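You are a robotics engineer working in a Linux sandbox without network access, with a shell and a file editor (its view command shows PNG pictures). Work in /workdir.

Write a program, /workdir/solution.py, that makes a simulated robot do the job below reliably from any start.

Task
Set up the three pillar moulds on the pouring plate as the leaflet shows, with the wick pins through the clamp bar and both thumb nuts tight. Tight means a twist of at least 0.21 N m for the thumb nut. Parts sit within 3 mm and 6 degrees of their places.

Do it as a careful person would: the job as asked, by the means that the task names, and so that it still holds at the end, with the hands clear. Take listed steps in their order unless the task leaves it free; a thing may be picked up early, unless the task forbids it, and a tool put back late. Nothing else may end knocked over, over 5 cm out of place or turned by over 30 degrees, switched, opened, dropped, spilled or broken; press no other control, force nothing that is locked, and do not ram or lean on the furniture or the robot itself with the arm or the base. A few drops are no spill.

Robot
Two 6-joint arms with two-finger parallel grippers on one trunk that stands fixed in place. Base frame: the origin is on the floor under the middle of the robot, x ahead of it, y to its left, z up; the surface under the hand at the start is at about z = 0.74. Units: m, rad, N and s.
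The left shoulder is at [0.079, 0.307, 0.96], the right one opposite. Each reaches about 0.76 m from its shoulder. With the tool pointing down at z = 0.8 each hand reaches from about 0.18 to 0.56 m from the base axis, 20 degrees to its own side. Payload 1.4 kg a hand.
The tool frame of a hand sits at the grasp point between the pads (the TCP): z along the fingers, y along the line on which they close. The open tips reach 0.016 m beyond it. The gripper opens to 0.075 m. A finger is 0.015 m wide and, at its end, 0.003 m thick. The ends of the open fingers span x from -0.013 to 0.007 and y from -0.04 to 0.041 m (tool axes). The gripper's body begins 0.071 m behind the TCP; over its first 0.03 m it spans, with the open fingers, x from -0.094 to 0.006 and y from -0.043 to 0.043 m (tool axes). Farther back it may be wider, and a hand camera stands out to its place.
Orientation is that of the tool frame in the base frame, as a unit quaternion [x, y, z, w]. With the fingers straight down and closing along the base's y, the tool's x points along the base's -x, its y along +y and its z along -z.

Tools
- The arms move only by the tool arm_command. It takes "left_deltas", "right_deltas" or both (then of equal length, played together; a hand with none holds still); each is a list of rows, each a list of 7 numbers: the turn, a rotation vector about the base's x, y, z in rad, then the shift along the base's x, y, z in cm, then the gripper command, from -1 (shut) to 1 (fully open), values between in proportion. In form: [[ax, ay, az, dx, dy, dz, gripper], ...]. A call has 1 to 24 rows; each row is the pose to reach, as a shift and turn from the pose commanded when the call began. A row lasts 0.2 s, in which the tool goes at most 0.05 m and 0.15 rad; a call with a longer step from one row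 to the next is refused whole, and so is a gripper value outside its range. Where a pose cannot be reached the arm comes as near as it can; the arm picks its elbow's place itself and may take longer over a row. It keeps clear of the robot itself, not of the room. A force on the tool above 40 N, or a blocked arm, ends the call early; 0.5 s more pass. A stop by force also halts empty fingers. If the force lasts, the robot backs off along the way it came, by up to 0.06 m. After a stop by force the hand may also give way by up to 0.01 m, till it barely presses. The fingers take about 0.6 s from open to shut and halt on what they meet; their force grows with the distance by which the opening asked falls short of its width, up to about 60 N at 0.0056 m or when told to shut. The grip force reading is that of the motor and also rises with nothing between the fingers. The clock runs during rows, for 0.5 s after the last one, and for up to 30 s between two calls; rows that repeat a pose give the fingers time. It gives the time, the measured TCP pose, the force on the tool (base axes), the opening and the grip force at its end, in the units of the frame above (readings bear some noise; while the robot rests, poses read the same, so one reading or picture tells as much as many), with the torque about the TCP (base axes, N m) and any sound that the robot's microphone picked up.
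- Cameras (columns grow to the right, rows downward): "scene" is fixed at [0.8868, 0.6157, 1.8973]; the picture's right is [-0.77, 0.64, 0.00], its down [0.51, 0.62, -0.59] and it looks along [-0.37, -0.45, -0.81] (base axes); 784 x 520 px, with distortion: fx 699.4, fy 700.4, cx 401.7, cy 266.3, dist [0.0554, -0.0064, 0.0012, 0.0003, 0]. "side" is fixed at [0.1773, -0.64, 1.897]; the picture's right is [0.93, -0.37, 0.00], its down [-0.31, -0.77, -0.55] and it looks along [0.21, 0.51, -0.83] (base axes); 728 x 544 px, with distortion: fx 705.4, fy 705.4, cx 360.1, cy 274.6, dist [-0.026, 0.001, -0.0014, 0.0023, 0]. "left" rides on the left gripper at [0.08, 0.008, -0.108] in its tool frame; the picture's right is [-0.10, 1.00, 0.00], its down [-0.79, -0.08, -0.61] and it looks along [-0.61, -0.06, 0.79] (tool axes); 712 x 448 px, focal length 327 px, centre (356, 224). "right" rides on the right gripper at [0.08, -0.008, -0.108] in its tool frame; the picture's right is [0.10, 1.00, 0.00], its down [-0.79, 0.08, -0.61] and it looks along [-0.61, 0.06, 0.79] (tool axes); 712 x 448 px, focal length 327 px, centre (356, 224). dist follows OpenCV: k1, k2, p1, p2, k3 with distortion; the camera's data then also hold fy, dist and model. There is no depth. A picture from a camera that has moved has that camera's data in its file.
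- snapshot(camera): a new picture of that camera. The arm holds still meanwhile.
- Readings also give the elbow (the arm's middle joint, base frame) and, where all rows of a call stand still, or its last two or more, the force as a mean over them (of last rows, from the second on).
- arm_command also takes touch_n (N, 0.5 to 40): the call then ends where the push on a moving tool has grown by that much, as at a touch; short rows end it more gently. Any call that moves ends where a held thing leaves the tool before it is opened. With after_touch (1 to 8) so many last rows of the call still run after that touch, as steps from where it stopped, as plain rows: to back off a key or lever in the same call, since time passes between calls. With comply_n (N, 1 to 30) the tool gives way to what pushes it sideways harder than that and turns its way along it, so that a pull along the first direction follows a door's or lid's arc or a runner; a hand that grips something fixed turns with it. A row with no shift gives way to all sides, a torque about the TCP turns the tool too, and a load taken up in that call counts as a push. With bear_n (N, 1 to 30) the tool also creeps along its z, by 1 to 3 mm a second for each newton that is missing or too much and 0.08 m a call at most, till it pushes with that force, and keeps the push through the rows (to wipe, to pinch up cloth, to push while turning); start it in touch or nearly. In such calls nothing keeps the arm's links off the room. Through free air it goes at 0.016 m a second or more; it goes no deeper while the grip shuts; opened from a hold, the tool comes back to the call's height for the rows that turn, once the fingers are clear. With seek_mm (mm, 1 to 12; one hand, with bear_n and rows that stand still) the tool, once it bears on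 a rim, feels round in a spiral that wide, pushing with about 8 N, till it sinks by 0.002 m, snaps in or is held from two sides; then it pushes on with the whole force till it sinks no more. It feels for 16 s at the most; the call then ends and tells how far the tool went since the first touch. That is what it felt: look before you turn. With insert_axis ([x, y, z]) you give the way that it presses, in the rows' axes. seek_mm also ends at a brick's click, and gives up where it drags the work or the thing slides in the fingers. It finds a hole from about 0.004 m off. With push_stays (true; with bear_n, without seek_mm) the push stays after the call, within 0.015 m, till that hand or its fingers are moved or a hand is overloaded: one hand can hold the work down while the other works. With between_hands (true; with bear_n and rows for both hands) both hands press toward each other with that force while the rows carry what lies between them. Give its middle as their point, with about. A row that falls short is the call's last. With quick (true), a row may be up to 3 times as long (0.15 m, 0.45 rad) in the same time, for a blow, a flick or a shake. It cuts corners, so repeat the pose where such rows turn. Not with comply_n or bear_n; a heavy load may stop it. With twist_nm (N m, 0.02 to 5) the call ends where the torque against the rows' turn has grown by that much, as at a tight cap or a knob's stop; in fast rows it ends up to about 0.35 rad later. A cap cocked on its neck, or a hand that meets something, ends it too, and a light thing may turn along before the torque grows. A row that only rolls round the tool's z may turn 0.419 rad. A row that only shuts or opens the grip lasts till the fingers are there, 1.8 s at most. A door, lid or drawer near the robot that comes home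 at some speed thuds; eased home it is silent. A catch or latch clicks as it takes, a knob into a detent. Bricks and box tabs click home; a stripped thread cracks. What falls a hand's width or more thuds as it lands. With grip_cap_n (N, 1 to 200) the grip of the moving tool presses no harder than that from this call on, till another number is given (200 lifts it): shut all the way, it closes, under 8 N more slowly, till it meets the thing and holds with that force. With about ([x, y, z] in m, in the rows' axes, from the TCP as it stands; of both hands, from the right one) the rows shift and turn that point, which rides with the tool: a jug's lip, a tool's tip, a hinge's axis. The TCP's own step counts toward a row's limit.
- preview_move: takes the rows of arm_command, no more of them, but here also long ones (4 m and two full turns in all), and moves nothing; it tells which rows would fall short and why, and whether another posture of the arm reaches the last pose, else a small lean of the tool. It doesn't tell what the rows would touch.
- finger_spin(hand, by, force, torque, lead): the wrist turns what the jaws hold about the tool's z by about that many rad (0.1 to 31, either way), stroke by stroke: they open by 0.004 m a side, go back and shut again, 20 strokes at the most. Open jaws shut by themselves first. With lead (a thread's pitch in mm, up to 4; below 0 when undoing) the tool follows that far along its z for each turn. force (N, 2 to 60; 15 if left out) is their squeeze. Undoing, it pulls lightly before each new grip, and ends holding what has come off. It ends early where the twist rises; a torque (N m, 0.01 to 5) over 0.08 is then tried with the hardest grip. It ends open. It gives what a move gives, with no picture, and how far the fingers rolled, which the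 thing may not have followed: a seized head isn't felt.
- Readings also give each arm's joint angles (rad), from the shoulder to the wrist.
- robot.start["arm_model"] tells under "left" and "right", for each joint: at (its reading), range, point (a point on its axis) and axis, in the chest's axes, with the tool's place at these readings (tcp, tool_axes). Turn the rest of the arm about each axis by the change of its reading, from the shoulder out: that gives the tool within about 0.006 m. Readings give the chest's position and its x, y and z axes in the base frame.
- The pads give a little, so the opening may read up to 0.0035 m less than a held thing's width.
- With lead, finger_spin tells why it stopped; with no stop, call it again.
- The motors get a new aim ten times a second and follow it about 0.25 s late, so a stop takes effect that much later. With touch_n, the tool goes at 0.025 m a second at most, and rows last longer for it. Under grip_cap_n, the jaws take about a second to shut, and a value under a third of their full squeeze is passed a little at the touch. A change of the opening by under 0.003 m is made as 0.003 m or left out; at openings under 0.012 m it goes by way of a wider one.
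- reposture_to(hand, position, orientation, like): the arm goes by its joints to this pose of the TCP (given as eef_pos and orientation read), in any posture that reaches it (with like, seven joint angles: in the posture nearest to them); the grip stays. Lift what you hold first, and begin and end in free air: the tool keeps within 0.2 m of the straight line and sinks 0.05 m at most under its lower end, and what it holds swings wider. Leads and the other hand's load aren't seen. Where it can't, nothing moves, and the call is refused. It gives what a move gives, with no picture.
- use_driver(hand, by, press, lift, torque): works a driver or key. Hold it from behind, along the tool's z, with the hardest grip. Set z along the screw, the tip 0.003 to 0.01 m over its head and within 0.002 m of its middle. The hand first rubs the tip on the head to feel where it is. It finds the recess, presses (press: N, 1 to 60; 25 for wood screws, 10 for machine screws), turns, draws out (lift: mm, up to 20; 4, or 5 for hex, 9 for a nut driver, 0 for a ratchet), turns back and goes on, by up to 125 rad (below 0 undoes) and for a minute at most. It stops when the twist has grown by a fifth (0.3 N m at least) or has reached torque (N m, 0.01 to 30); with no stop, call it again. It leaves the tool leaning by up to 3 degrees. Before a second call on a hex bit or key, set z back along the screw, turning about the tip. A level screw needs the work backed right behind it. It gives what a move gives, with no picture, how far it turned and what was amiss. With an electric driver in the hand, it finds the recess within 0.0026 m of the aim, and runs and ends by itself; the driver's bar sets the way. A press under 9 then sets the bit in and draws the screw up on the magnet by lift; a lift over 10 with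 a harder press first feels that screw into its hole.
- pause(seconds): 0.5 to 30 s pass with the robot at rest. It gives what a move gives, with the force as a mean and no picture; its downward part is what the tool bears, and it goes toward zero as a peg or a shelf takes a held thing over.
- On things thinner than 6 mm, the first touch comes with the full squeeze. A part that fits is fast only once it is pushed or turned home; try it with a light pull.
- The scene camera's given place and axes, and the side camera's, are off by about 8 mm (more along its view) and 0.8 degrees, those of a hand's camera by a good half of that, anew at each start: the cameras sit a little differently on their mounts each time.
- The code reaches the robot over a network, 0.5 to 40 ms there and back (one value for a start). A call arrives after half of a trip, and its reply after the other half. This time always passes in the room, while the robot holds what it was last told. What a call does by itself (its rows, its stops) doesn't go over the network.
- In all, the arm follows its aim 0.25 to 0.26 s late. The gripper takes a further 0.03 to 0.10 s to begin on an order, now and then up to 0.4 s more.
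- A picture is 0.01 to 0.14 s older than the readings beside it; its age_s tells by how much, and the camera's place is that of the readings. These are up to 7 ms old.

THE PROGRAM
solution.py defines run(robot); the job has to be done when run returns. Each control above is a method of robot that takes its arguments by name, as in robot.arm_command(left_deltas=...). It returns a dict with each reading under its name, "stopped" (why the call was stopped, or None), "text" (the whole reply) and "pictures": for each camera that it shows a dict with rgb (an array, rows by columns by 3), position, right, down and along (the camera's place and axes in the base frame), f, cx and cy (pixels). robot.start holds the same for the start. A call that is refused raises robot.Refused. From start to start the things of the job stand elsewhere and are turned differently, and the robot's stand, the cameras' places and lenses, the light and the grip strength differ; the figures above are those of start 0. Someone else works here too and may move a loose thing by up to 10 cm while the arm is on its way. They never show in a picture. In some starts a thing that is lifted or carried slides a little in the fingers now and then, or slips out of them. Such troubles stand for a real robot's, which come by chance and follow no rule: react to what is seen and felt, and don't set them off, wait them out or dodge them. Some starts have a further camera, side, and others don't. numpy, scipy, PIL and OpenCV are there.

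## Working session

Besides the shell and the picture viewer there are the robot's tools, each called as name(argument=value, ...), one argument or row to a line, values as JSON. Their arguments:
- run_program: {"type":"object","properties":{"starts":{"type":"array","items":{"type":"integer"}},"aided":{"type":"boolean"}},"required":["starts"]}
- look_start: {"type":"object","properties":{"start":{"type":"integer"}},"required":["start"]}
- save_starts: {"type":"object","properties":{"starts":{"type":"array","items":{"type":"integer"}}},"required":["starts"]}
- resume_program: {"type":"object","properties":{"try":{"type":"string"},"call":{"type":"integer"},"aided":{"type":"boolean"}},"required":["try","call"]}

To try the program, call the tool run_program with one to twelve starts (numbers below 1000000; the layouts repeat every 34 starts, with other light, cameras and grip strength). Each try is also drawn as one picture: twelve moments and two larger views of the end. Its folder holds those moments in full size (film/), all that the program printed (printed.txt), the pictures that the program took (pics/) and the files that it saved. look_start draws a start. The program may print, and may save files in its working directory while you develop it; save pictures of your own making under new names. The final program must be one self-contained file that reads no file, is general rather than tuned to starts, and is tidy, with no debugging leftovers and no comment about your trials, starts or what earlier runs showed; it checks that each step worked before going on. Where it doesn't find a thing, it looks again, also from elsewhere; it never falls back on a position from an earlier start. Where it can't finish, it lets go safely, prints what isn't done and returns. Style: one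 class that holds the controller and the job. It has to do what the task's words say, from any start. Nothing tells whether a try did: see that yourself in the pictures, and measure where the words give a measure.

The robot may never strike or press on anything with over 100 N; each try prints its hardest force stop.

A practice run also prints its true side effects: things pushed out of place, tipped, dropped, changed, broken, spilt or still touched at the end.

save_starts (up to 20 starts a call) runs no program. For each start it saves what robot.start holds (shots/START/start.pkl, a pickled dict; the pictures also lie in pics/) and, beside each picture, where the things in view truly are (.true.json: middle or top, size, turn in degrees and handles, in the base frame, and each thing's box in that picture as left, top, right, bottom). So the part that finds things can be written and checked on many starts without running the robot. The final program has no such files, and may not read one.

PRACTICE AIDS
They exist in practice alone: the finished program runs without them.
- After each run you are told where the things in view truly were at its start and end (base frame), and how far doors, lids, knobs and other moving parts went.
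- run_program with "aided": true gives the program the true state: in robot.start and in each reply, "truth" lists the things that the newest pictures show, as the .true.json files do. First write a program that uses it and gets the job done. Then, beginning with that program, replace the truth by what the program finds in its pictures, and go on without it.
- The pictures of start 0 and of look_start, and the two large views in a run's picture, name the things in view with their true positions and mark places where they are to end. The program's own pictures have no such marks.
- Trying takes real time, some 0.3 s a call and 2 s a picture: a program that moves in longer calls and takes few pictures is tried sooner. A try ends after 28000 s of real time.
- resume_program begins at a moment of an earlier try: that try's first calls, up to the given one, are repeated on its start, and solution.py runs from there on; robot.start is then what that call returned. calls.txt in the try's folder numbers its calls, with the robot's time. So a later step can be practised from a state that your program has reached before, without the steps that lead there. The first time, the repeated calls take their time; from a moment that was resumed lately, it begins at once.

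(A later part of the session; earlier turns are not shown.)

```bash
cd /workdir; grep -h -A6 "grasp .* seal" runs/044*/log.txt runs/041*/log.txt runs/033*/log.txt | grep -E "grasp|jaws" | paste - - | awk '{print $2,$5,$6,$8,$9}' | sort | awk '{a[$1]=a[$1]" "$3"/"$4"/"$5} END{for(k in a) print k,a[k]}'
```

```text
hexagon  0/32.5/11.4 0/33.1/12.1 0/33.4/3.8 0/33.5/11.5 0/33.6/12.3 0/33.6/3.3 0/33.8/8.1 0/33.9/4.5 0/33.9/8.7 0/34.0/4.1 0/34.0/5.6 0/34.6/11.2 0/34.8/10.7 0/35.2/10.5 0/35.4/13.5 0/35.5/5.3 0/35.7/13.2 50/33.4/7.4 50/33.7/5.7 50/33.7/6.2 50/33.7/7.0 50/33.8/13.8 50/35.4/13.3
34.2  seal/left/0
square  0/35.0/10.0 0/35.0/12.2 10/34.6/12.3 10/34.8/11.7 10/34.9/10.0 10/35.3/7.5 10/35.3/7.5 20/34.6/11.2 20/34.8/10.6 20/34.8/8.6 20/35.0/10.0 20/35.0/8.2 20/35.0/8.9 20/35.1/7.2 20/35.2/7.4 20/35.3/5.7 30/34.5/10.7 30/34.7/10.0 30/34.7/10.3 30/34.7/10.8 30/34.7/9.6 40/34.7/11.5 40/35.3/7.2 40/hexagon/seal 40/square/seal 40/square/seal
41.4  seal/left/30
round  0/41.0/11.3 0/41.2/11.1 0/41.3/10.8 0/41.3/8.9 0/41.6/6.0 0/41.8/6.2 0/41.8/7.2 0/41.8/7.2 0/41.8/7.8 0/41.8/8.2 0/41.8/8.9 0/41.9/6.5 0/42.0/7.1 0/42.0/8.1 0/42.4/7.0 0/round/seal 10/41.8/9.7 10/42.0/8.4 10/42.5/6.6 20/41.4/9.4 20/42.2/7.1 20/42.2/7.9 30/42.2/7.4
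41.6  seal/left/10
42.2  seal/left/30
34.7  seal/left/0 seal/left/50
34.9  //
32.7  seal/left/20
35.6  seal/left/0
```

```bash
cd /workdir; echo == 10; awk '/STEP 11 /,/STEP 12 /' runs/044_start10/log.txt | cut -c1-175 | sed 's/  */ /g' | head -64
```

```text
== 10
STEP 11 clamp bar on
 grasp clamp bar 2.9 left 20
 look 275 left t=426.1 [-0.2 -1.2 0.3] [ 0.1 -0. -0. ] ppl0.98 cba1.10 rtu0.94 htu0.38 0.2 
 look 277 left t=427.9 [ 0.3 -0.3 -0.1] [0. 0.1 0.1] ppl0.95 cba1.11 rtu0.66 0.2 
 jaws 21.2 58.4
 look 284 left t=438.9 [-0.5 0.4 0.3] [ 0.1 0. -0.1] ppl1.08 cba1.12 wpi0.81 stu1.07 rtu1.07 0.2 slid [0.4 0.1 1.4] [0. 0.3 0. ]
 look 286 left t=441.9 [-0.3 0.3 -0.2] [ 0. -0. -0.] cba1.11 rtu1.06 0.2 slid [-0.1 0. 0.1] [ 0. -0. 0.]
 settle True 7 [[-0.0, -0.1, 0.2], [-0.8, -0.1, -0.4]] sag [-1. -2. -5. 0. 0. 2.] fr [1. 5. 3. 5. 2. 3.]
 off [ 1.5 0.7 25.7] [-0.1 -0.4 0.1] [[0.7, -0.2, 0.9]]
 off [ 1.2 0.3 20.1] [-0.3 -0.9 -0. ] [[0.4, -0.8, 4.4]]
 look 299 left t=454.5 [-0.1 0.1 -0.1] [ 0. 0. -0.] cba1.09 rtu1.02 0.2 slid [ 0.5 -0. -0.1] [-0. 6.2 0. ]
 off [ 1.8 0.7 27.1] [ 0.2 -0.4 0. ] [[2.8, -1.3, 1.3]]
 off [ 2.3 0.5 19.6] [-0.2 -0.6 0.1] [[1.3, -0.5, 3.6]]
 look 307 left t=463.9 [ 0. -0. 0.] [ 0. 0. -0.] cba1.09 0.2 slid [ 0.6 0. -0.4] [-0.1 6. -0.1]
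 settle True 9 [[-0.2, -0.3, -0.5], [0.2, -0.3, 1.2]] sag [-0. -2. -0. -1. -4. 0.] fr [1. 5. 3. 3. 3. 3.]
 off [-0.9 -1.2 29.5] [-0.3 -0.3 0. ] [[0.2, 0.2, 1.5]]
 look 320 left t=475.1 [-0. 0. -0.] [-0. -0. 0.] cba1.08 0.1 slid [-0.3 0. 0.1] [ 0.1 -2. 0.1]
 off [ 2.5 -1. 28.4] [-0.2 -0.8 -0.1] [[0.9, 0.6, 0.1]]
 TROUBLE 324 479.9 RuntimeError('the clamp bar does not go home')
 look 327 left t=482.8 [0. 0.5 0.4] [ 0.1 -0. 0. ] cba1.08 wpi0.79 stu1.05 rtu1.04 0.2 slid [ 0.4 0. -0.4] [-0. 2.3 -0. ]
 look 329 left t=485.7 [-0.3 -0.4 0.3] [-0. 0. 0.] cba1.07 rtu1.05 0.1 slid [-0. -0. 0.] [-0. -0. 0.]
 off [ 0.9 0.2 33.9] [-0.6 -1. -0.1] [[-3.9, 0.6, 2.6]]
 look 334 left t=490.3 [ 0.1 0.4 -0.5] [ 0. 0. -0.] cba1.08 rtu1.03 0.2 slid [ 0. 0. -0.] [-0. 0.1 0.1]
 settle True 7 [[-0.4, 0.4, -0.2], [0.3, 0.4, -0.1]] sag [ 1. -7. 3. -4. -4. -0.] fr [2. 4. 2. 2. 3. 3.]
 off [ 0.1 -0.6 33.6] [-0.4 -1. 0.1] [[0.7, 0.5, 5.7]]
 look 345 left t=499.3 [-0. 0. -0.] [-0. -0. 0.] cba1.05 0.1 slid [-0. -0. 0.] [-0. 0. 0.]
 settle True 4 [[-0.0, 0.2, -0.6], [0.7, 0.2, -0.1]] sag [-1. -3. -6. 3. -2. -0.] fr [2. 5. 4. 2. 3. 3.]
 off [ 0.4 -0.4 33.5] [-0.1 -0.4 0. ] [[0.1, -0.2, 6.5]]
 look 353 left t=506.0 [-0.1 -0.1 0. ] [ 0. 0. -0.] cba1.06 rtu1.06 0.2 slid [-0. 0. 0.] [-0. -0. 0.]
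 off [-1.2 0.3 33.3] [-0.3 -0.4 0. ] [[-0.9, 0.6, 4.6]]
 TROUBLE 357 510.4 RuntimeError('the clamp bar does not go home')
 look 359 left t=512.4 [0. 0.2 0.3] [ 0.1 -0.1 0. ] cba1.07 wpi0.74 stu1.02 rtu1.02 0.2 slid [0.1 0. 0.2] [-0. -0. 0.]
 look 361 left t=515.4 [-0. -0. 0.] [-0. 0. -0.] cba1.07 0.2 slid [ 0.1 -0. 0.1] [-0. -0. 0.]
 off [ 0.2 -0.9 34.7] [-0.2 -0.6 0.1] [[-0.4, -0.1, 6.3]]
 look 368 left t=521.5 [-0. -0. 0.] [-0. 0. -0.] cba1.06 0.2 slid [0. 0. 0.1] [-0. -0. 0.]
 off [ 1.1 1.1 34.3] [-0.5 -1. 0.1] [[-3.5, 1.2, 2.9]]
 look 375 left t=527.6 [ 0. 0.1 -0.1] [ 0. -0. -0.] cba1.06 rtu1.06 0.2 slid [0. 0. 0.] [-0. 0. 0.]
 settle True 6 [[0.4, 0.2, -0.1], [0.1, 0.2, -0.2]] sag [ 1. -5. 7. -9. -3. 4.] fr [2. 5. 3. 2. 3. 3.]
 off [-0.6 -0.3 34.3] [-0.1 -0.9 -0. ] [[0.5, 0.9, 5.2]]
 look 385 left t=536.1 [-0. -0. -0.] [-0. 0. -0.] cba1.06 0.2 slid [ 0. -0. 0.1] [ 0. -0. -0.]
 off [ 1.7 0.5 34.6] [-0.3 -0.9 0.1] [[2.3, 0.4, 4.7]]
 TROUBLE 388 539.7 RuntimeError('the clamp bar does not go home')
 look 391 left t=542.5 [ 0.1 -0. 0.6] [ 0.1 -0. -0.1] ppl0.88 cba1.05 wpi0.76 stu1.04 rtu1.05 0.2 slid [0. 0. 0.] [-0. 0. 0.]
 look 393 left t=545.5 [-0. -0. -0.] [-0. 0. -0.] cba1.07 0.2 slid [0. 0. 0.] [-0. 0. 0.]
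 settle True 4 [[0.6, -0.5, 0.3], [-0.4, -0.4, 0.9]] sag [-2. -5. 2. -3. -2. 1.] fr [1. 6. 3. 2. 3. 2.]
 off [-0.1 1.8 22.3] [-0. 0. 0.1] [[-1.1, 0.6, -1.1]]
 off [-0.1 1.9 12.9] [-0. -0.1 0.2] [[1.7, 0.1, 1.2]]
 look 402 left t=555.3 [ 0.1 -0.4 0.6] [-0. 0. 0.] cba0.97 rtu1.00 0.2 slid [-0. -0. 0.] [ 0. -0. -0.]
 off [-0.1 1.7 1. ] [ 0.2 -0.1 0.3] [[1.2, 1.2, 8.2]]
 off [-0.1 1.7 1. ] [ 0.2 -0.1 0.3] [[1.2, 1.2, 8.2]]
 look 406 left t=559.3 [-0.1 -0.6 -0.6] [ 0.1 -0. -0.1] ppl1.07 cba1.03 stu0.99 rtu0.99 0.3 
 cmp clamp bar [506.4 149.8 865.2] [ 5.4 -0.2 -0.8] -91.8 -92.0 tilt 0 rel [ 0. 0. 115.]
 off [-0.4 0.7 -0.1] [-0. -0.1 0.1] []
CHECKPOINT stage 12 call 406 t=559.3 cpu=71 clock=02:16:53
STEP 12 collar on the left stud
```

```bash
cd /workdir; for p in "14 does.not.sit" "1 does.not.sit" "15 taken.anew" "2 is.blocked" "14 collar.does"; do set -- $p; echo == $p; grep -B8 -A2 "$2" runs/044_start$1/log.txt | cut -c1-175 | sed 's/  */ /g'; done
```

```text
== 14 does.not.sit
 look 152 left t=261.7 [ 0.5 0.8 -0.2] [ 0. 0.1 -0. ] ppl1.04 cba1.07 wpi1.07 rse1.01 sse1.01 rtu0.97 stu1.02 wpi1.04 0.3 slid [-0.5 -0. 0.4] [-0. -0.5 0. ]
 look 154 left t=263.4 [0.3 0.3 0. ] [-0.1 0. 0.1] ppl1.01 cba1.05 wpi1.03 hse0.98 rse1.02 sse1.01 rtu0.96 stu1.00 wpi1.09 0.3 slid [-0. -0. 0.1] [-0. -0.2 0. ]
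 look 157 left t=266.8 [ 0.3 -0.4 0.5] [-0.1 -0.1 0. ] ppl0.96 cba1.09 wpi1.00 hse0.97 rse1.01 sse0.99 rtu0.97 stu0.99 wpi1.03 0.3 slid [-0.1 -0. 0.2] [ 0. -0.1 -0. ]
 off [-0.3 0.1 0. ] [ 0.2 -0. 0.1] [[-1.2, 1.5, 6.8]]
 off [-0.3 0.1 0. ] [ 0.2 -0. 0.1] [[-1.2, 1.5, 6.8]]
 look 161 left t=271.0 [-0.4 -0.1 -0.1] [-0. 0. -0.1] ppl1.02 cba0.96 wpi1.05 hse1.02 rse1.00 sse1.00 rtu0.97 stu1.05 htu0.99 wpi1.06 0.3 
 cmp wick pin [526.3 36.2 829.3] [ 9.3 -6.8 0.3] -30.2 -129.0 tilt 0 rel [ 0. -1. 78.]
 off [ 0.3 -0.3 0.2] [ 1. 1.5 -0. ] []
 TROUBLE 161 271.0 RuntimeError('the wick pin does not sit in its place')
 grasp wick pin 1.0 left 20
 look 163 left t=273.6 [-0.8 0.7 -0.8] [-0.1 0. -0.1] ppl1.03 cba1.07 wpi0.98 hse0.96 rse1.02 sse1.00 rtu0.94 stu1.06 htu1.01 wpi1.03 0.3 
== 1 does.not.sit
 look 155 left t=258.3 [0.8 0.8 0.5] [-0.1 0. 0.2] ppl1.05 sse1.03 stu1.01 wpi1.06 wpi1.00 hse1.03 rse1.02 rtu1.01 0.3 slid [-0.3 0. 0.3] [-0. -0.3 0. ]
 look 157 left t=259.9 [ 0.2 0.3 -0. ] [0. 0. 0.1] ppl0.98 sse1.02 wpi1.09 wpi0.97 hse1.03 rse1.01 rtu1.02 0.3 slid [-0. 0. 0.1] [-0. -0.1 0. ]
 look 163 left t=265.4 [ 0.5 -0.6 0.6] [-0.1 -0.1 0. ] ppl0.98 sse1.03 wpi1.08 wpi0.90 hse1.01 rse1.01 rtu1.02 0.3 slid [-0. -0. 0.1] [-0. -0.1 0. ]
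 off [ 0. -0.3 -1. ] [-0. -0.1 -0. ] [[2.4, -1.1, 4.3]]
 off [ 0. -0.3 -1. ] [-0. -0.1 -0. ] [[2.4, -1.1, 4.3]]
 look 167 left t=269.5 [-0.1 0.4 -0.4] [-0.1 -0. -0. ] ppl1.08 sse1.01 stu1.03 wpi1.07 wpi0.99 hse0.99 rse1.05 rtu1.02 0.3 
 cmp wick pin [517.4 185.7 828.8] [-5.6 5.7 -0.2] -13.8 -130.0 tilt 0 rel [-0. -1. 78.]
 off [ 0.3 -0.2 -0.1] [0.7 2.7 0. ] []
 TROUBLE 167 269.5 RuntimeError('the wick pin does not sit in its place')
 grasp wick pin 0.7 left 10
 look 169 left t=272.3 [-0.7 0.4 -0.3] [-0. 0. 0.] ppl1.04 sse1.02 stu1.05 wpi1.02 wpi0.95 hse1.02 rse1.01 rtu1.02 0.3 
== 15 taken.anew
STEP 11 clamp bar on
 grasp clamp bar 2.7 left 0
 look 249 left t=392.5 [ 0.4 -1.2 0.1] [-0. 0. 0.] ppl1.04 cba1.08 stu1.04 rtu1.02 wpi0.61 0.2 
 look 251 left t=394.3 [ 0.5 -1.3 0.1] [ 0. 0.1 -0.1] ppl0.96 cba1.08 rtu1.06 0.2 
 jaws 21.0 56.5
 look 257 left t=400.3 [ 0.9 -0.4 0. ] [0.2 0.1 0.2] ppl0.98 cba1.09 stu1.04 0.2 slid [-0.7 0. -0.3] [0. 0. 0.]
 look 263 left t=408.0 [ 0.2 -0.5 -0.1] [-0. -0.1 0.1] ppl1.05 cba1.08 stu1.02 rtu1.04 0.4 
 cmp clamp bar [389.7 208.1 757. ] [ 2.7 -6.9 0. ] -96.0 -96.0 tilt 0 rel [ -8.7 -114.5 6. ]
 TROUBLE 263 408.0 RuntimeError('the clamp bar has to be taken anew')
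 grasp clamp bar 2.7 left 0
 look 265 left t=410.2 [ 0.3 0.3 -0.1] [-0. 0.1 0. ] ppl1.05 cba1.08 stu1.02 rtu1.02 0.2 
== 2 is.blocked
 ANCHOR 381
 look 386 left t=567.4 [-0. 0.7 0.1] [ 0.1 -0. 0.1] ppl1.08 stu1.06 cco0.99 cba0.94 0.2 
 finds [('thumb nut', 0.67, [522.0, -31.0]), ('thumb nut', 0.67, [522.0, -31.0])] 66
 grasp thumb nut 1.6 left 30
 look 388 left t=571.0 [0.3 0.5 0.3] [-0.1 0.1 -0.1] ppl0.97 cco0.87 cba1.08 tnu1.00 0.2 
 look 390 left t=572.8 [-0.8 -0.3 -0.3] [-0. -0. -0.1] ppl0.99 tnu1.01 0.2 
 settle True 5 [[-0.7, -0.4, -0.2]] sag [ 1. -17. 33. -17. 6. 6.] fr [2. 6. 4. 7. 3. 2.]
 jaws 28.8 35.8
 TROUBLE 397 579.7 RuntimeError('the way to the plate is blocked')
 look 400 left t=589.8 [-1. -1. -0.1] [ 0. 0.1 -0.1] cco1.02 cba1.03 tnu1.05 0.2 slid [-0.7 0. 0.1] [ 0. -0.2 -0. ]
 look 402 left t=590.9 [0.2 0.5 0. ] [ 0.1 -0. -0.1] cco1.00 cba1.05 tnu1.02 0.2 slid [-0.1 -0. 0.2] [-0. -0.1 0. ]
== 14 collar.does
 off [ 0.1 1.4 21.7] [ 0.4 -0.4 0.2] [[3.1, 2.2, 2.4]]
 look 362 right t=543.8 [ 0.2 -0.3 -0.1] [-0.1 -0. 0. ] cco0.94 cba1.07 0.2 slid [ 0.1 -0. -0.1] [ 0. 0.1 -0. ]
 off [-0.5 0.6 20.4] [ 0.2 -0.5 0.1] [[-0.2, -0.3, 2.6]]
 look 367 right t=549.0 [-0.4 0.5 -0.1] [-0. -0. -0.] cco0.96 cba1.08 0.2 slid [ 0. -0. -0.1] [ 0. 0.1 -0. ]
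 off [ 0.2 0.4 20.7] [ 0.3 -0.4 0.1] [[-1.0, -1.9, 3.3]]
 look 373 right t=554.9 [-0.4 0.2 -0.4] [-0. 0. 0.] cco0.93 cba0.98 0.1 slid [ 0. -0. -0.] [ 0. 0.1 -0. ]
 settle True 7 [[-0.4, 0.4, 0.2], [-0.4, 0.4, 0.2]] sag [ 3. 15. -40. 25. -4. 3.] fr [1. 5. 2. 2. 4. 3.]
 off [ 3.1 4.4 21.6] [ 1. -1. -0.] [[0.1, 0.7, 2.3]]
 TROUBLE 382 563.7 RuntimeError('the collar does not go home')
 look 384 right t=565.1 [-0.2 0.1 -0.8] [-0.1 -0. -0. ] cco0.99 cba1.06 0.1 slid [ 0.1 -0. -0.1] [ 0. 0.1 -0. ]
 look 386 right t=566.3 [-0.2 0.4 -0.1] [ 0. -0. -0.] cco1.00 cba1.08 0.1 slid [ 0. -0. -0.] [ 0. 0. -0.]
```

```bash
cd /workdir; wc -l src/*; cat src/a_head.py src/b_belief.py
```

```text
  295 src/a_head.py
  155 src/b_belief.py
  378 src/c_vision.py
  148 src/d_motion.py
   67 src/e_plan.py
  353 src/f_job.py
  193 src/z_dev.py
 1589 total
"""Sets up the pillar mould rack: seals, wick pins, tubes, clamp bar, collars and thumb nuts.

Lengths are in mm, angles in rad, poses are 4 x 4 matrices. The hand cameras measure each part by
fitting its edges. One Kalman filter holds the parts' poses together with the errors of the arms
and of the camera mounts, so every picture also calibrates the arm that took it.
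"""
from functools import cache, partial
from types import SimpleNamespace as Record

import cv2
import numpy as np
from scipy.spatial import ConvexHull
from scipy.spatial.transform import Rotation

HANDS = ('left', 'right')
JOINTS = [0, 1, 3, 4, 5, 6]             # the six real joints among the seven readings
FRICTION = np.array([4, 8, 6, 4, 6, 4]) / 1000      # by how much each joint trails its command
STIFFNESS = np.array([80, 80, 80, 10, 10, 10])      # of the joints, in N m per rad
DEG = np.pi / 180
BOARD = 751.                            # the height of the work board
OPEN = 75.
POCKETS = {'hexagon': (6, 26, -78), 'round': (0, 28, 0), 'square': (4, 24, 78)}   # sides, half width, place
STUDS = (-130, 130)
STUD_TOP = 142.5
CLAMPED = 130.                          # the height of a tight nut over the board
# height: of the seat, catches: the heights above it where the part meets a guide, over: from where it comes down,
# force: that pushes it home, rock: whether it is rocked meanwhile, short and lean: by how many mm and degrees it may
# stay off the seat, aside: from where the seat is first seen
SEATS = {name: Record(**dict(zip(('height', 'catches', 'over', 'force', 'rock', 'short', 'lean', 'aside'), numbers))) for name, numbers in dict(
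    seal=(12, [5], 22, 4, 1, 1.6, 1.8, 0), pin=(24, [8], 25, 5, 0, 2, 1.8, 0), tube=(24, [8], 118, 10, 1, 2, 2, 0),
    bar=(109, [33.5, 23], 48, 7, 0, 2, 2, -45), collar=(121, [21.5], 38, 0, 0, 3, 4, 0), nut=(135, [7.5], 25, 6, 0, 5.8, 4, 0)).items()}
NEEDED = {'plate': 1, 'wick pin': 3, 'clamp bar': 1, 'collar': 2, 'thumb nut': 2,
          **{f'{form} {part}': 1 for form in POCKETS for part in ('seal', 'tube')}}
FINGER_OUTLINE = np.array([[-36.9, .3, -28.5], [-14, -.7, -.1], [-5.7, -.7, 8.7], [-2.1, -.2, 14.6], [5.7, .1, 14.6],
                           [7.8, 1.7, 13.1], [8.8, 4.7, -8.9], [9.6, 6.7, -19.7], [9.2, 20.8, -52]])
GOOD, SURE = .72, .88                   # how clearly a part's edges show, against the camera's usual
FAINT = .1                              # by how much the dark plate's edges show less
HUES = {'round seal': 178, 'hexagon seal': 27, 'square seal': 340, 'clamp bar': 18, 'thumb nut': 43}
TRUNK = np.array([[1, 0, 0, 163], [0, 1, 0, 420], [0, -1, 0, 420], [0, 0, 1, 852.]])
LEAFLET = np.array([[0, -1, 0, -145], [0, 0, 1, 290.]])      # the space behind the plate, in the plate's frame
STEP, FINE = 7.5 * DEG, 4 * DEG         # by how much a loose and a snug nut are turned in a row
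SNUG, TIGHT = .15, .33                  # torques in N m, the second with a margin for the joints' friction
BACK = 70.                              # how far the hand stands back from a part to look at it
PAD = np.array([2.3, 0, 11])             # the point of the tool frame that is put on a part's axis


def require(condition, trouble):
    if not condition:
        raise RuntimeError(trouble)


def seen(thing):
    return thing.score is not None and thing.score > GOOD


def pose(place=(0, 0, 0), turn=None, yaw=0.):
    T = twist([*place, 0, 0, yaw])
    if turn is not None:
        T[:3, :3] = turn
    return T


def twist(x):
    """The pose, or poses, for rows of a shift and a rotation vector."""
    x = np.array(x, float)
    T = np.tile(np.eye(4), x.shape[:-1] + (1, 1))
    T[..., :3, :3] = Rotation.from_rotvec(x[..., 3:]).as_matrix()
    T[..., :3, 3] = x[..., :3]
    return T


def inv(T):
    return np.linalg.inv(T)


def put(T, points):
    return points @ np.swapaxes(T[..., :3, :3], -1, -2) + T[..., None, :3, 3]


def shifted(T, by):
    return pose(by) @ T


def gap(A, B):
    """The shift and the rotation vector that lead from pose A to pose B, in the outer frame's axes."""
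    turn = Rotation.from_matrix(B[..., :3, :3] @ np.swapaxes(A[..., :3, :3], -1, -2))
    return np.concatenate([B[..., :3, 3] - A[..., :3, 3], turn.as_rotvec()], -1)


def moved(T, by):
    """The inverse of gap: T shifted and turned about its own origin."""
    return pose(T[:3, 3] + by[:3], Rotation.from_rotvec(by[3:]).as_matrix() @ T[:3, :3])


def skew(v):
    return np.array([[0, -v[2], v[1]], [v[2], 0, -v[0]], [-v[1], v[0], 0]])


def adjoint(T):
    R = T[:3, :3]
    return np.block([[R, skew(T[:3, 3]) @ R], [np.zeros((3, 3)), R]])


def spread(across, up, tilt, turn):
    """A pose covariance from standard deviations in mm and degrees."""
    return np.diag(np.square([across, across, up, tilt * DEG, tilt * DEG, turn * DEG]))


def pointing(tilt, yaw):
    """The tool's orientation with the fingers tilted from straight down toward the heading yaw."""
    return Rotation.from_euler('ZY', [yaw, np.pi - tilt]).as_matrix()


def grip(shape, tilt):
    """The tool's pose in the frame of a part that it holds, with the fingers closing along the part's y."""
    T = pose(turn=pointing(tilt, 0)) @ pose(-PAD)
    return shifted(T, [0, 0, shape.tips - put(T, gripper(0).cloud[:8])[:, 2].min()])


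def alike(shape):
    """The turns that leave a part as it is."""
    count = shape.sides or 24
    return twist(np.outer(np.arange(count) * 2 * np.pi / count, np.eye(6)[5]))


def heading(T):
    return np.arctan2(T[1, 0], T[0, 0])


def upright(T):
    """The pose of a part that stands on the board under T."""
    return pose([*T[:2, 3], BOARD], yaw=heading(T))


def flats(sides):
    angle = (np.arange(sides or 24) + (sides == 6) / 2) * 2 * np.pi / (sides or 24)
    return np.c_[np.cos(angle), np.sin(angle)]


def corners(sides, half, x):
    N, h = flats(sides), np.resize(half, sides)
    return np.array([np.linalg.solve(N[[i - 1, i]], h[[i - 1, i]]) for i in range(sides)]) + [x, 0]


def line(a, b, step):
    """Samples of an edge: rows of a point, the edge's direction and the length that the sample stands for."""
    a, b = np.array(a, float), np.array(b, float)
    length = np.linalg.norm(b - a)
    n = max(2, int(length / step))
    return np.c_[a + (np.arange(n)[:, None] + .5) / n * (b - a), np.tile([*(b - a) / length, length / n], (n, 1))]


def ring(sides, half, z, x=0, step=2.):
    if sides:
        C = np.c_[corners(sides, half, x), np.full(sides, z)]
        return np.vstack([line(C[i - 1], C[i], step) for i in range(sides)])
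    n = max(12, int(2 * np.pi * half / step))
    c, s = np.cos(np.arange(n) * 2 * np.pi / n), np.sin(np.arange(n) * 2 * np.pi / n)
    return np.c_[x + half * c, half * s, np.full(n, z), -s, c, 0 * c, np.full(n, 2 * np.pi * half / n)]


def prism(sides, half, z0, z1, x=0):
    """The faces of an upright prism: rows of the outward normal and the offset."""
    N = flats(sides)
    return np.vstack([np.c_[N, np.zeros(len(N)), np.resize(half, len(N)) + N[:, 0] * x], [0, 0, 1, z1], [0, 0, -1, -z0]])


def model(rings, walls, solids, soft=False, holds=((0, 0, 0),), **facts):
    """A part's look and bulk. Its origin is the middle of its underside.

    rings: level edges (sides, half width, z, x), walls: (sides, half width, z0, z1, x),
    solids: a wall's numbers and the half width and floor of a hole in it, or None,
    holds: where the fingers may take it (x, y, turn).
    """
    edges = [ring(*r, step=2. if np.max(r[1]) < 100 else 5.) for r in rings]
    edges += [line([*c, z0], [*c, z1], 2.) for sides, half, z0, z1, x in walls if sides for c in corners(sides, half, x)]
    bodies = [(prism(*s[:5]), s[5] and prism(s[0], s[5][0], s[5][1], s[3] + 1, s[4])) for s in solids]
    cloud = np.vstack([ring(sides, half, z, x, 9.)[::6 if np.max(half) < 5 else 1, :3] for sides, half, z0, z1, x, _ in solids
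                       for z in np.linspace(z0, z1, 2 + int((z1 - z0) / (5 if np.max(half) < 5 else 20)))])
    middle = (cloud.min(0) + cloud.max(0)) / 2
    return Record(edges=np.vstack(edges), rods=[w[1:] for w in walls if not w[0]], bodies=bodies, cloud=cloud,
                  feet=np.array([[x, 0, 0.] for x in np.array([-1, 1]) * (cloud[:, 0].max() if facts['sides'] else 0)]),
                  holds=[pose([x, y, 0], yaw=yaw) for x, y, yaw in holds], soft=soft,
                  middle=middle, radius=np.linalg.norm(cloud - middle, axis=1).max(), **facts)


def kit():
    """The models of the parts.

    sides: symmetry (0 is round), width: across the grip, tips: the fingertips' height in the grip,
    tone: points that show the part's colour.
    """
    parts = {}
    rings, walls = [(4, (149.6, 44.6), .5, 0), (4, (149.6, 44.6), 11.6, 0)], []
    solids = [(4, (149.8, 44.8), 0, 12, 0, None)]
    for form, (n, a, x) in POCKETS.items():
        rim, boss = a + .45 + 3.15 * (np.cos(np.pi / n) if n else 1), a - 5.9
        rings += [(n, rim, 12, x), (n, rim, 16.9, x), (n, a + .45, 15.5, x), (n, a + .45, 12, x)]
        solids += [(n, rim, 12, 15.5, x, (a + .45, 0)), (n, rim, 15.5, 17, x, (a + 1.8, 0))]
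        parts[form + ' seal'] = model(
            [(n, half, z, 0) for half, z in ((a, .8), (a, 11.7), (boss, 12), (boss, 18.4), (boss - 1.5, 20), (13.65, 20),
                                             (12.45, 18.8), (12.45, 12))],
            [(n, a, .8, 11.7, 0), (n, boss, 12, 18.4, 0)],
            [(n, a, .8, 11.7, 0, None), (n, boss, 11.7, 18.4, 0, (12.45, 12)), (n, boss - 1.5, 18.4, 20, 0, (13.65, 12))],
            sides=n, width=2 * boss, tips=12.9, soft=True, tone=ring(n, a - 3, 12)[:, :3])
        parts[form + ' tube'] = model(
            [(n, a - 3, 0, 0), (n, a - 3, 85, 0), (n, a - 5.5, 84.8, 0)], [(n, a - 3, 0, 85, 0)],
            [(n, a - 3, 0, 85, 0, (a - 5.5, -1))], sides=n, width=2 * a - 6, tips=54, tone=ring(n, a - 3, 60)[:, :3])
    for x in STUDS:
        rings += [(0, 3.9, 12, x), (0, 2.9, STUD_TOP, x)]
        walls += [(0, 3.95, 12, 140, x)]
        solids += [(0, 4, 12, 140.5, x, None), (0, 2.9, 140.5, STUD_TOP, x, None)]
    parts['plate'] = model(rings, walls, solids, sides=1, width=60, tips=3, holds=[(0, 59, np.pi / 2)],
                           tone=line([-145, 38, 12], [145, 38, 12], 9)[:, :3])
    parts['wick pin'] = model([(0, 11.8, .2, 0), (0, 12, 4.4, 0)], [(0, 1.5, 4.4, 107, 0)],
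                              [(0, 12, 0, 4.4, 0, None), (0, 1.5, 4.4, 108, 0, None)],
                              sides=0, width=3, tips=42, tone=ring(0, 7, 4.4)[:, :3])
    parts['clamp bar'] = model(
        [(4, (150, 11), 0, 0), (4, (150, 11), 12, 0)] + [(0, 4.55, 12, x) for x in STUDS]
        + [(0, 2.8, 12, x) for _, _, x in POCKETS.values()], [(4, (150, 11), 0, 12, 0)], [(4, (150, 11), 0, 12, 0, None)],
        sides=2, width=22, tips=2, holds=[(x, 0, 0) for x in (0, -30, 30)], tone=line([-145, 7, 12], [145, 7, 12], 9)[:, :3])
    parts['collar'] = model([(0, 11, .2, 0), (0, 11, 9, 0), (0, 4.4, 8.1, 0)], [(0, 11, 0, 9, 0)],
                            [(0, 11, 0, 8.1, 0, (4.4, -1)), (0, 11, 8.1, 9, 0, (5.5, -1))],
                            sides=0, width=22, tips=1.5, tone=ring(0, 8, 9)[:, :3])
    parts['thumb nut'] = model([(0, 14.7, 4, 0), (0, 14.7, 14, 0), (0, 13.7, 15.1, 0), (0, 4.3, 15, 0), (0, 9.3, 0, 0)],
                               [(0, 14.7, 4, 14, 0)],
                               [(0, 9.3, 0, 4, 0, None), (0, 14.7, 4, 14, 0, None), (0, 13.7, 14, 15, 0, None)],
                               sides=0, width=29, tips=3, tone=ring(0, 9, 15)[:, :3])
    return parts


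def squeezed(shape, ratio):
    """The model of a soft part that the fingers have narrowed along its y."""
    def narrow(faces):
        faces = faces / [1, ratio, 1, 1]
        return faces / np.linalg.norm(faces[:, :3], axis=1)[:, None]

    edges = shape.edges * [1, ratio, 1, 1, ratio, 1, 1]
    edges[:, 3:6] /= np.linalg.norm(edges[:, 3:6], axis=1)[:, None]
    bodies = [(narrow(body), None if hole is None else narrow(hole)) for body, hole in shape.bodies]
    return Record(**{**vars(shape), 'edges': edges, 'rods': [], 'bodies': bodies})


@cache
def gripper(opening):
    """The hand in its tool frame as convex bodies: the fingers, the body, the wrist and the camera."""
    def slab(*rows):
        return [(x, y, z) for z, x0, x1, y0, y1 in rows for x in (x0, x1) for y in (y0, y1)]

    knee = (-19, -32, 10, 0, 8)
    finger = [slab((14.6, -2.2, 5.8, 0, 2.5), (11, -5, 8, 0, 3.3), knee),
              slab(knee, (-42, -60, 10, 0, 18), (-54, -95, 10, 0, 24), (-71, -95, 10, 0, 25))]
    pieces = [(np.array(p) + [0, opening / 2, 0]) * [1, side, 1] for side in (-1, 1) for p in finger]
    pieces += [slab((-62, -94, 7, -43, 43), (-110, -94, 7, -43, 43)), slab((-110, -80, -8, -36, 36), (-205, -80, -8, -36, 36)),
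               slab((-105, 0, 70, -12, 12), (-128, 0, 70, -12, 12)),
               slab((-97, 90, 91, -22, 22), (-118, 66, 109, -22, 22), (-139, 84, 85, -22, 22))]
    faces = [np.unique(ConvexHull(p).equations.round(6), axis=0) * [1, 1, 1, -1] for p in pieces]
    edges = np.vstack([line(*(FINGER_OUTLINE[i:i + 2] + [0, opening / 2, 0]) * [1, side, 1], 2.)
                       for side in (-1, 1) for i in range(len(FINGER_OUTLINE) - 1)])
    return Record(faces=faces, bodies=[(f + [0, 0, 0, 1.2], None) for f in faces[:5]], cloud=np.vstack(pieces), edges=edges,
                  rods=[], middle=np.array([-40., 0, -45]), radius=120.)


def apart(bodies, points):
    """The least distance of the points from any of the convex bodies."""
    faces = np.vstack(bodies)
    starts = np.cumsum([0] + [len(body) for body in bodies[:-1]])
    return np.maximum.reduceat(points @ faces[:, :3].T - faces[:, 3], starts, axis=1).min()


def carried(T, faces):
    """The faces of a body that has been moved to the pose T."""
    normals = faces[:, :3] @ T[:3, :3].T
    return np.c_[normals, faces[:, 3] + normals @ T[:3, 3]]


def crossing(faces, grow, points, eye):
    """The stretch of each line of sight, from its point (0) to the eye (1), that lies inside a convex body."""
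    a = points @ faces[:, :3].T - faces[:, 3] - grow
    d = faces[:, :3] @ eye - faces[:, 3] - grow - a
    t = -a / np.where(np.abs(d) < 1e-9, 1e-9, d)
    return np.where(d <= -1e-9, t, 0).max(1), np.where(d > -1e-9, t, 1).min(1)


def hidden(shape, points, eye):
    result = np.zeros(len(points), bool)
    for body, hole in shape.bodies:
        enter, leave = crossing(body, -.3, points, eye)
        hit = leave > enter
        if hole is not None and hit.any():
            first, last = crossing(hole, .3, points[hit], eye)
            hit[hit] = (first > enter[hit] + 1e-6) | (last < leave[hit] - 1e-6)
        result |= hit
    return result


class MouldRack:
    """The controller and the job."""

    def __init__(self, robot):
        self.robot, self.reply = robot, robot.start
        self.kit = kit()
        self.P = np.zeros((0, 0))
        self.nodes, self.things = [], []
        self.arms = {hand: self.make_arm(hand) for hand in HANDS}
        self.plate = self.site = None
        self.lost, self.strayed = [], set()
        self.dice = np.random.default_rng(0)

    # ---- The filter: a tree of uncertain poses ----

    def add_node(self, T, parent, covariance, **facts):
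        n = len(self.P)
        self.P = np.pad(self.P, (0, 6))
        self.P[n:, n:] = covariance
        self.nodes.append(Record(T=T, parent=parent, block=slice(n, n + 6), **facts))
        return self.nodes[-1]

    def add_thing(self, name, T):
        self.things.append(self.add_node(T, None, self.resting(30, 20), name=name, shape=self.kit[name], score=None,
                                         placed=False, astray=False, snug=False, tries=0))
        return self.things[-1]

    def forget(self, thing):
        """Marks a thing that has left its place to be searched for."""
        W = self.where(thing)
        if thing is self.plate:
            self.reset(thing, upright(W), None, self.resting(10, 5))
            thing.astray = True
        else:
            self.things = [t for t in self.things if t is not thing]
            self.lost.append(W[:3, 3])
        self.strayed.add(thing.name)

    @staticmethod
    def resting(across, turn):
        return spread(across, .15, .1, turn)

    def reset(self, node, T, parent, covariance):
        """Forgets what was known of a node and gives it a pose relative to a parent."""
        node.T, node.parent = T, parent
        self.P[node.block] = self.P[:, node.block] = 0
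        self.P[node.block, node.block] = covariance

    def locate(self, node):
        """A node's pose in the base frame, and how it changes in its own axes with the filter's state."""
        J = np.zeros((6, len(self.P)))
        if node is None:
            return np.eye(4), J
        T, J = self.locate(node.parent)
        if hasattr(node, 'hand'):
            arm = self.arms[node.hand]
            F, rates = self.forward(arm, arm.q + arm.offset.T)
            link = inv(arm.foot) @ F
            T, J = T @ link, adjoint(inv(link)) @ J
            J[:, arm.offset.block] = np.kron(np.eye(2), F[:3, :3].T) @ rates
        J = adjoint(inv(node.T)) @ J
        J[:, node.block] += np.eye(6)
        return T @ node.T, J

    def where(self, node):
        return self.locate(node)[0]

    def correct(self, G, H, pull):
        """A Kalman update by a measurement of G x with information H and information vector pull."""
        K = self.P @ G.T @ inv(np.eye(6) + H @ G @ self.P @ G.T)
        x = K @ pull
        self.P -= K @ H @ G @ self.P
        self.P = (self.P + self.P.T) / 2
        for node in self.nodes:
            node.T = node.T + x[node.block] if node.T.ndim == 1 else node.T @ twist(x[node.block])

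    # ---- The arms ----

    def make_arm(self, hand):
        spec, chest = self.reply['arm_model'][hand], 1000 * np.array(self.reply['chest position'])
        points = 1000 * np.array(spec['point'])[JOINTS] + chest
        axes = np.array(spec['axis'])[JOINTS]
        axes /= np.linalg.norm(axes, axis=1)[:, None]
        screws = np.zeros((6, 4, 4))
        for K, axis, point in zip(screws, axes, points):
            K[:3, :3], K[:3, 3] = skew(axis), np.cross(point, axis)
        tool = pose(1000 * np.array(spec['tcp']) + chest, Rotation.from_matrix(np.transpose(spec['tool_axes'])).as_matrix())
        arm = Record(hand=hand, points=points, axes=axes, screws=screws, zero=np.array(spec['at'])[JOINTS], zero_tool=tool,
                     limits=np.array(spec['range'])[JOINTS].T, foot=pose(points[0]), grip=OPEN, load=None, held=0.,
                     mounted=False, adrift=False, clarity=.6, sag=np.zeros(6), friction=FRICTION.copy())
        arm.limits[0, 2] = .4       # the elbow never comes straight
        self.read(arm)
        arm.aim = arm.seen_at = arm.reading
        picture = self.reply['pictures'][hand]
        camera = pose(1000 * np.array(picture['position']), Rotation.from_matrix(
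            np.c_[picture['right'], picture['down'], picture['along']]).as_matrix())
        arm.offset = self.add_node(np.zeros(6), None, np.diag(np.square([.7, .8, .8, 1.8, 1.8, 1.8])) * DEG ** 2)
        arm.base = self.add_node(arm.foot, None, spread(6, 4, .5, .5))
        arm.tool = self.add_node(np.eye(4), arm.base, spread(.5, .5, .12, .12), hand=hand)
        arm.camera = self.add_node(inv(arm.reading) @ camera, arm.tool, spread(4, 6, .6, .4))
        return arm

    def other(self, arm):
        return self.arms[HANDS[arm.hand == 'left']]

    def read(self, arm):
        r, hand = self.reply, arm.hand
        arm.reading = pose(1000 * np.array(r[hand + '_eef_pos']), Rotation.from_quat(r[hand + '_orientation']).as_matrix())
        arm.q = self.backward(arm, arm.reading, np.array(r[hand + '_joint angles'])[JOINTS], arm.limits + [[-1], [1]], 2)[0]
        arm.opening = 1000 * r[hand + '_width']

    @staticmethod
    def forward(arm, q):
        """The tool's pose for joint angles q, and its rates of shift and turn for each joint."""
        T, points, axes = np.tile(np.eye(4), q.shape[:-1] + (1, 1)), [], []
        for i, K in enumerate(arm.screws):
            points.append(T[..., :3, :3] @ arm.points[i] + T[..., :3, 3])
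            axes.append(T[..., :3, :3] @ arm.axes[i])
            angle = (q[..., i] - arm.zero[i])[..., None, None]
            T = T @ (np.eye(4) + np.sin(angle) * K + (1 - np.cos(angle)) * (K @ K))
        T = T @ arm.zero_tool
        points, axes = np.stack(points, -2), np.stack(axes, -2)
        return T, np.swapaxes(np.concatenate([np.cross(axes, T[..., None, :3, 3] - points), axes], -1), -1, -2)

    def backward(self, arm, T, q, limits, rounds):
        """Joint angles for poses T, from the guess q on, and by how much they miss."""
        weight = np.array([1, 1, 1, 200, 200, 200.])
        for _ in range(rounds):
            F, rates = self.forward(arm, q)
            J = rates * weight[:, None]
            step = np.linalg.solve(np.swapaxes(J, -1, -2) @ J + 10 * np.eye(6),
                                   np.swapaxes(J, -1, -2) @ (gap(F, T) * weight)[..., None])[..., 0]
            q = np.clip(q + step / np.maximum(1, np.abs(step).max(-1, keepdims=True) / .5), *limits)
        return q, np.linalg.norm(gap(self.forward(arm, q)[0], T) * weight, axis=-1)

    def true_pose(self, arm, q):
        """Where the tool truly is at joint readings q."""
        return arm.base.T @ inv(arm.foot) @ self.forward(arm, q + arm.offset.T)[0] @ arm.tool.T

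    def joints_for(self, arm, T, guess=None):
        """The joint readings at which the tool truly is at T, and the joints' leeway there, which is 0 out of reach.

        The limits hold both for the readings and for the joints' true angles.
        """
        rounds = 6
        if guess is None:
            out = T[..., :2, 3] - arm.points[0, :2]
            guess = [0, .4, 1.5, .8, 1.57, 0] + np.arctan2(out[..., 1:], out[..., :1]) * np.eye(6)[0] * arm.axes[0, 2]
            rounds = 14
        q, miss = self.backward(arm, arm.foot @ inv(arm.base.T) @ T @ inv(arm.tool.T), guess + arm.offset.T, arm.limits + arm.offset.T, rounds)
        true, short = self.backward(arm, T, q, arm.limits, 5)
        both = np.stack([q - arm.offset.T, true])
        return both[0], np.minimum(both - arm.limits[0], arm.limits[1] - both).min(0) * (np.maximum(miss, short) < 1)[..., None]
```

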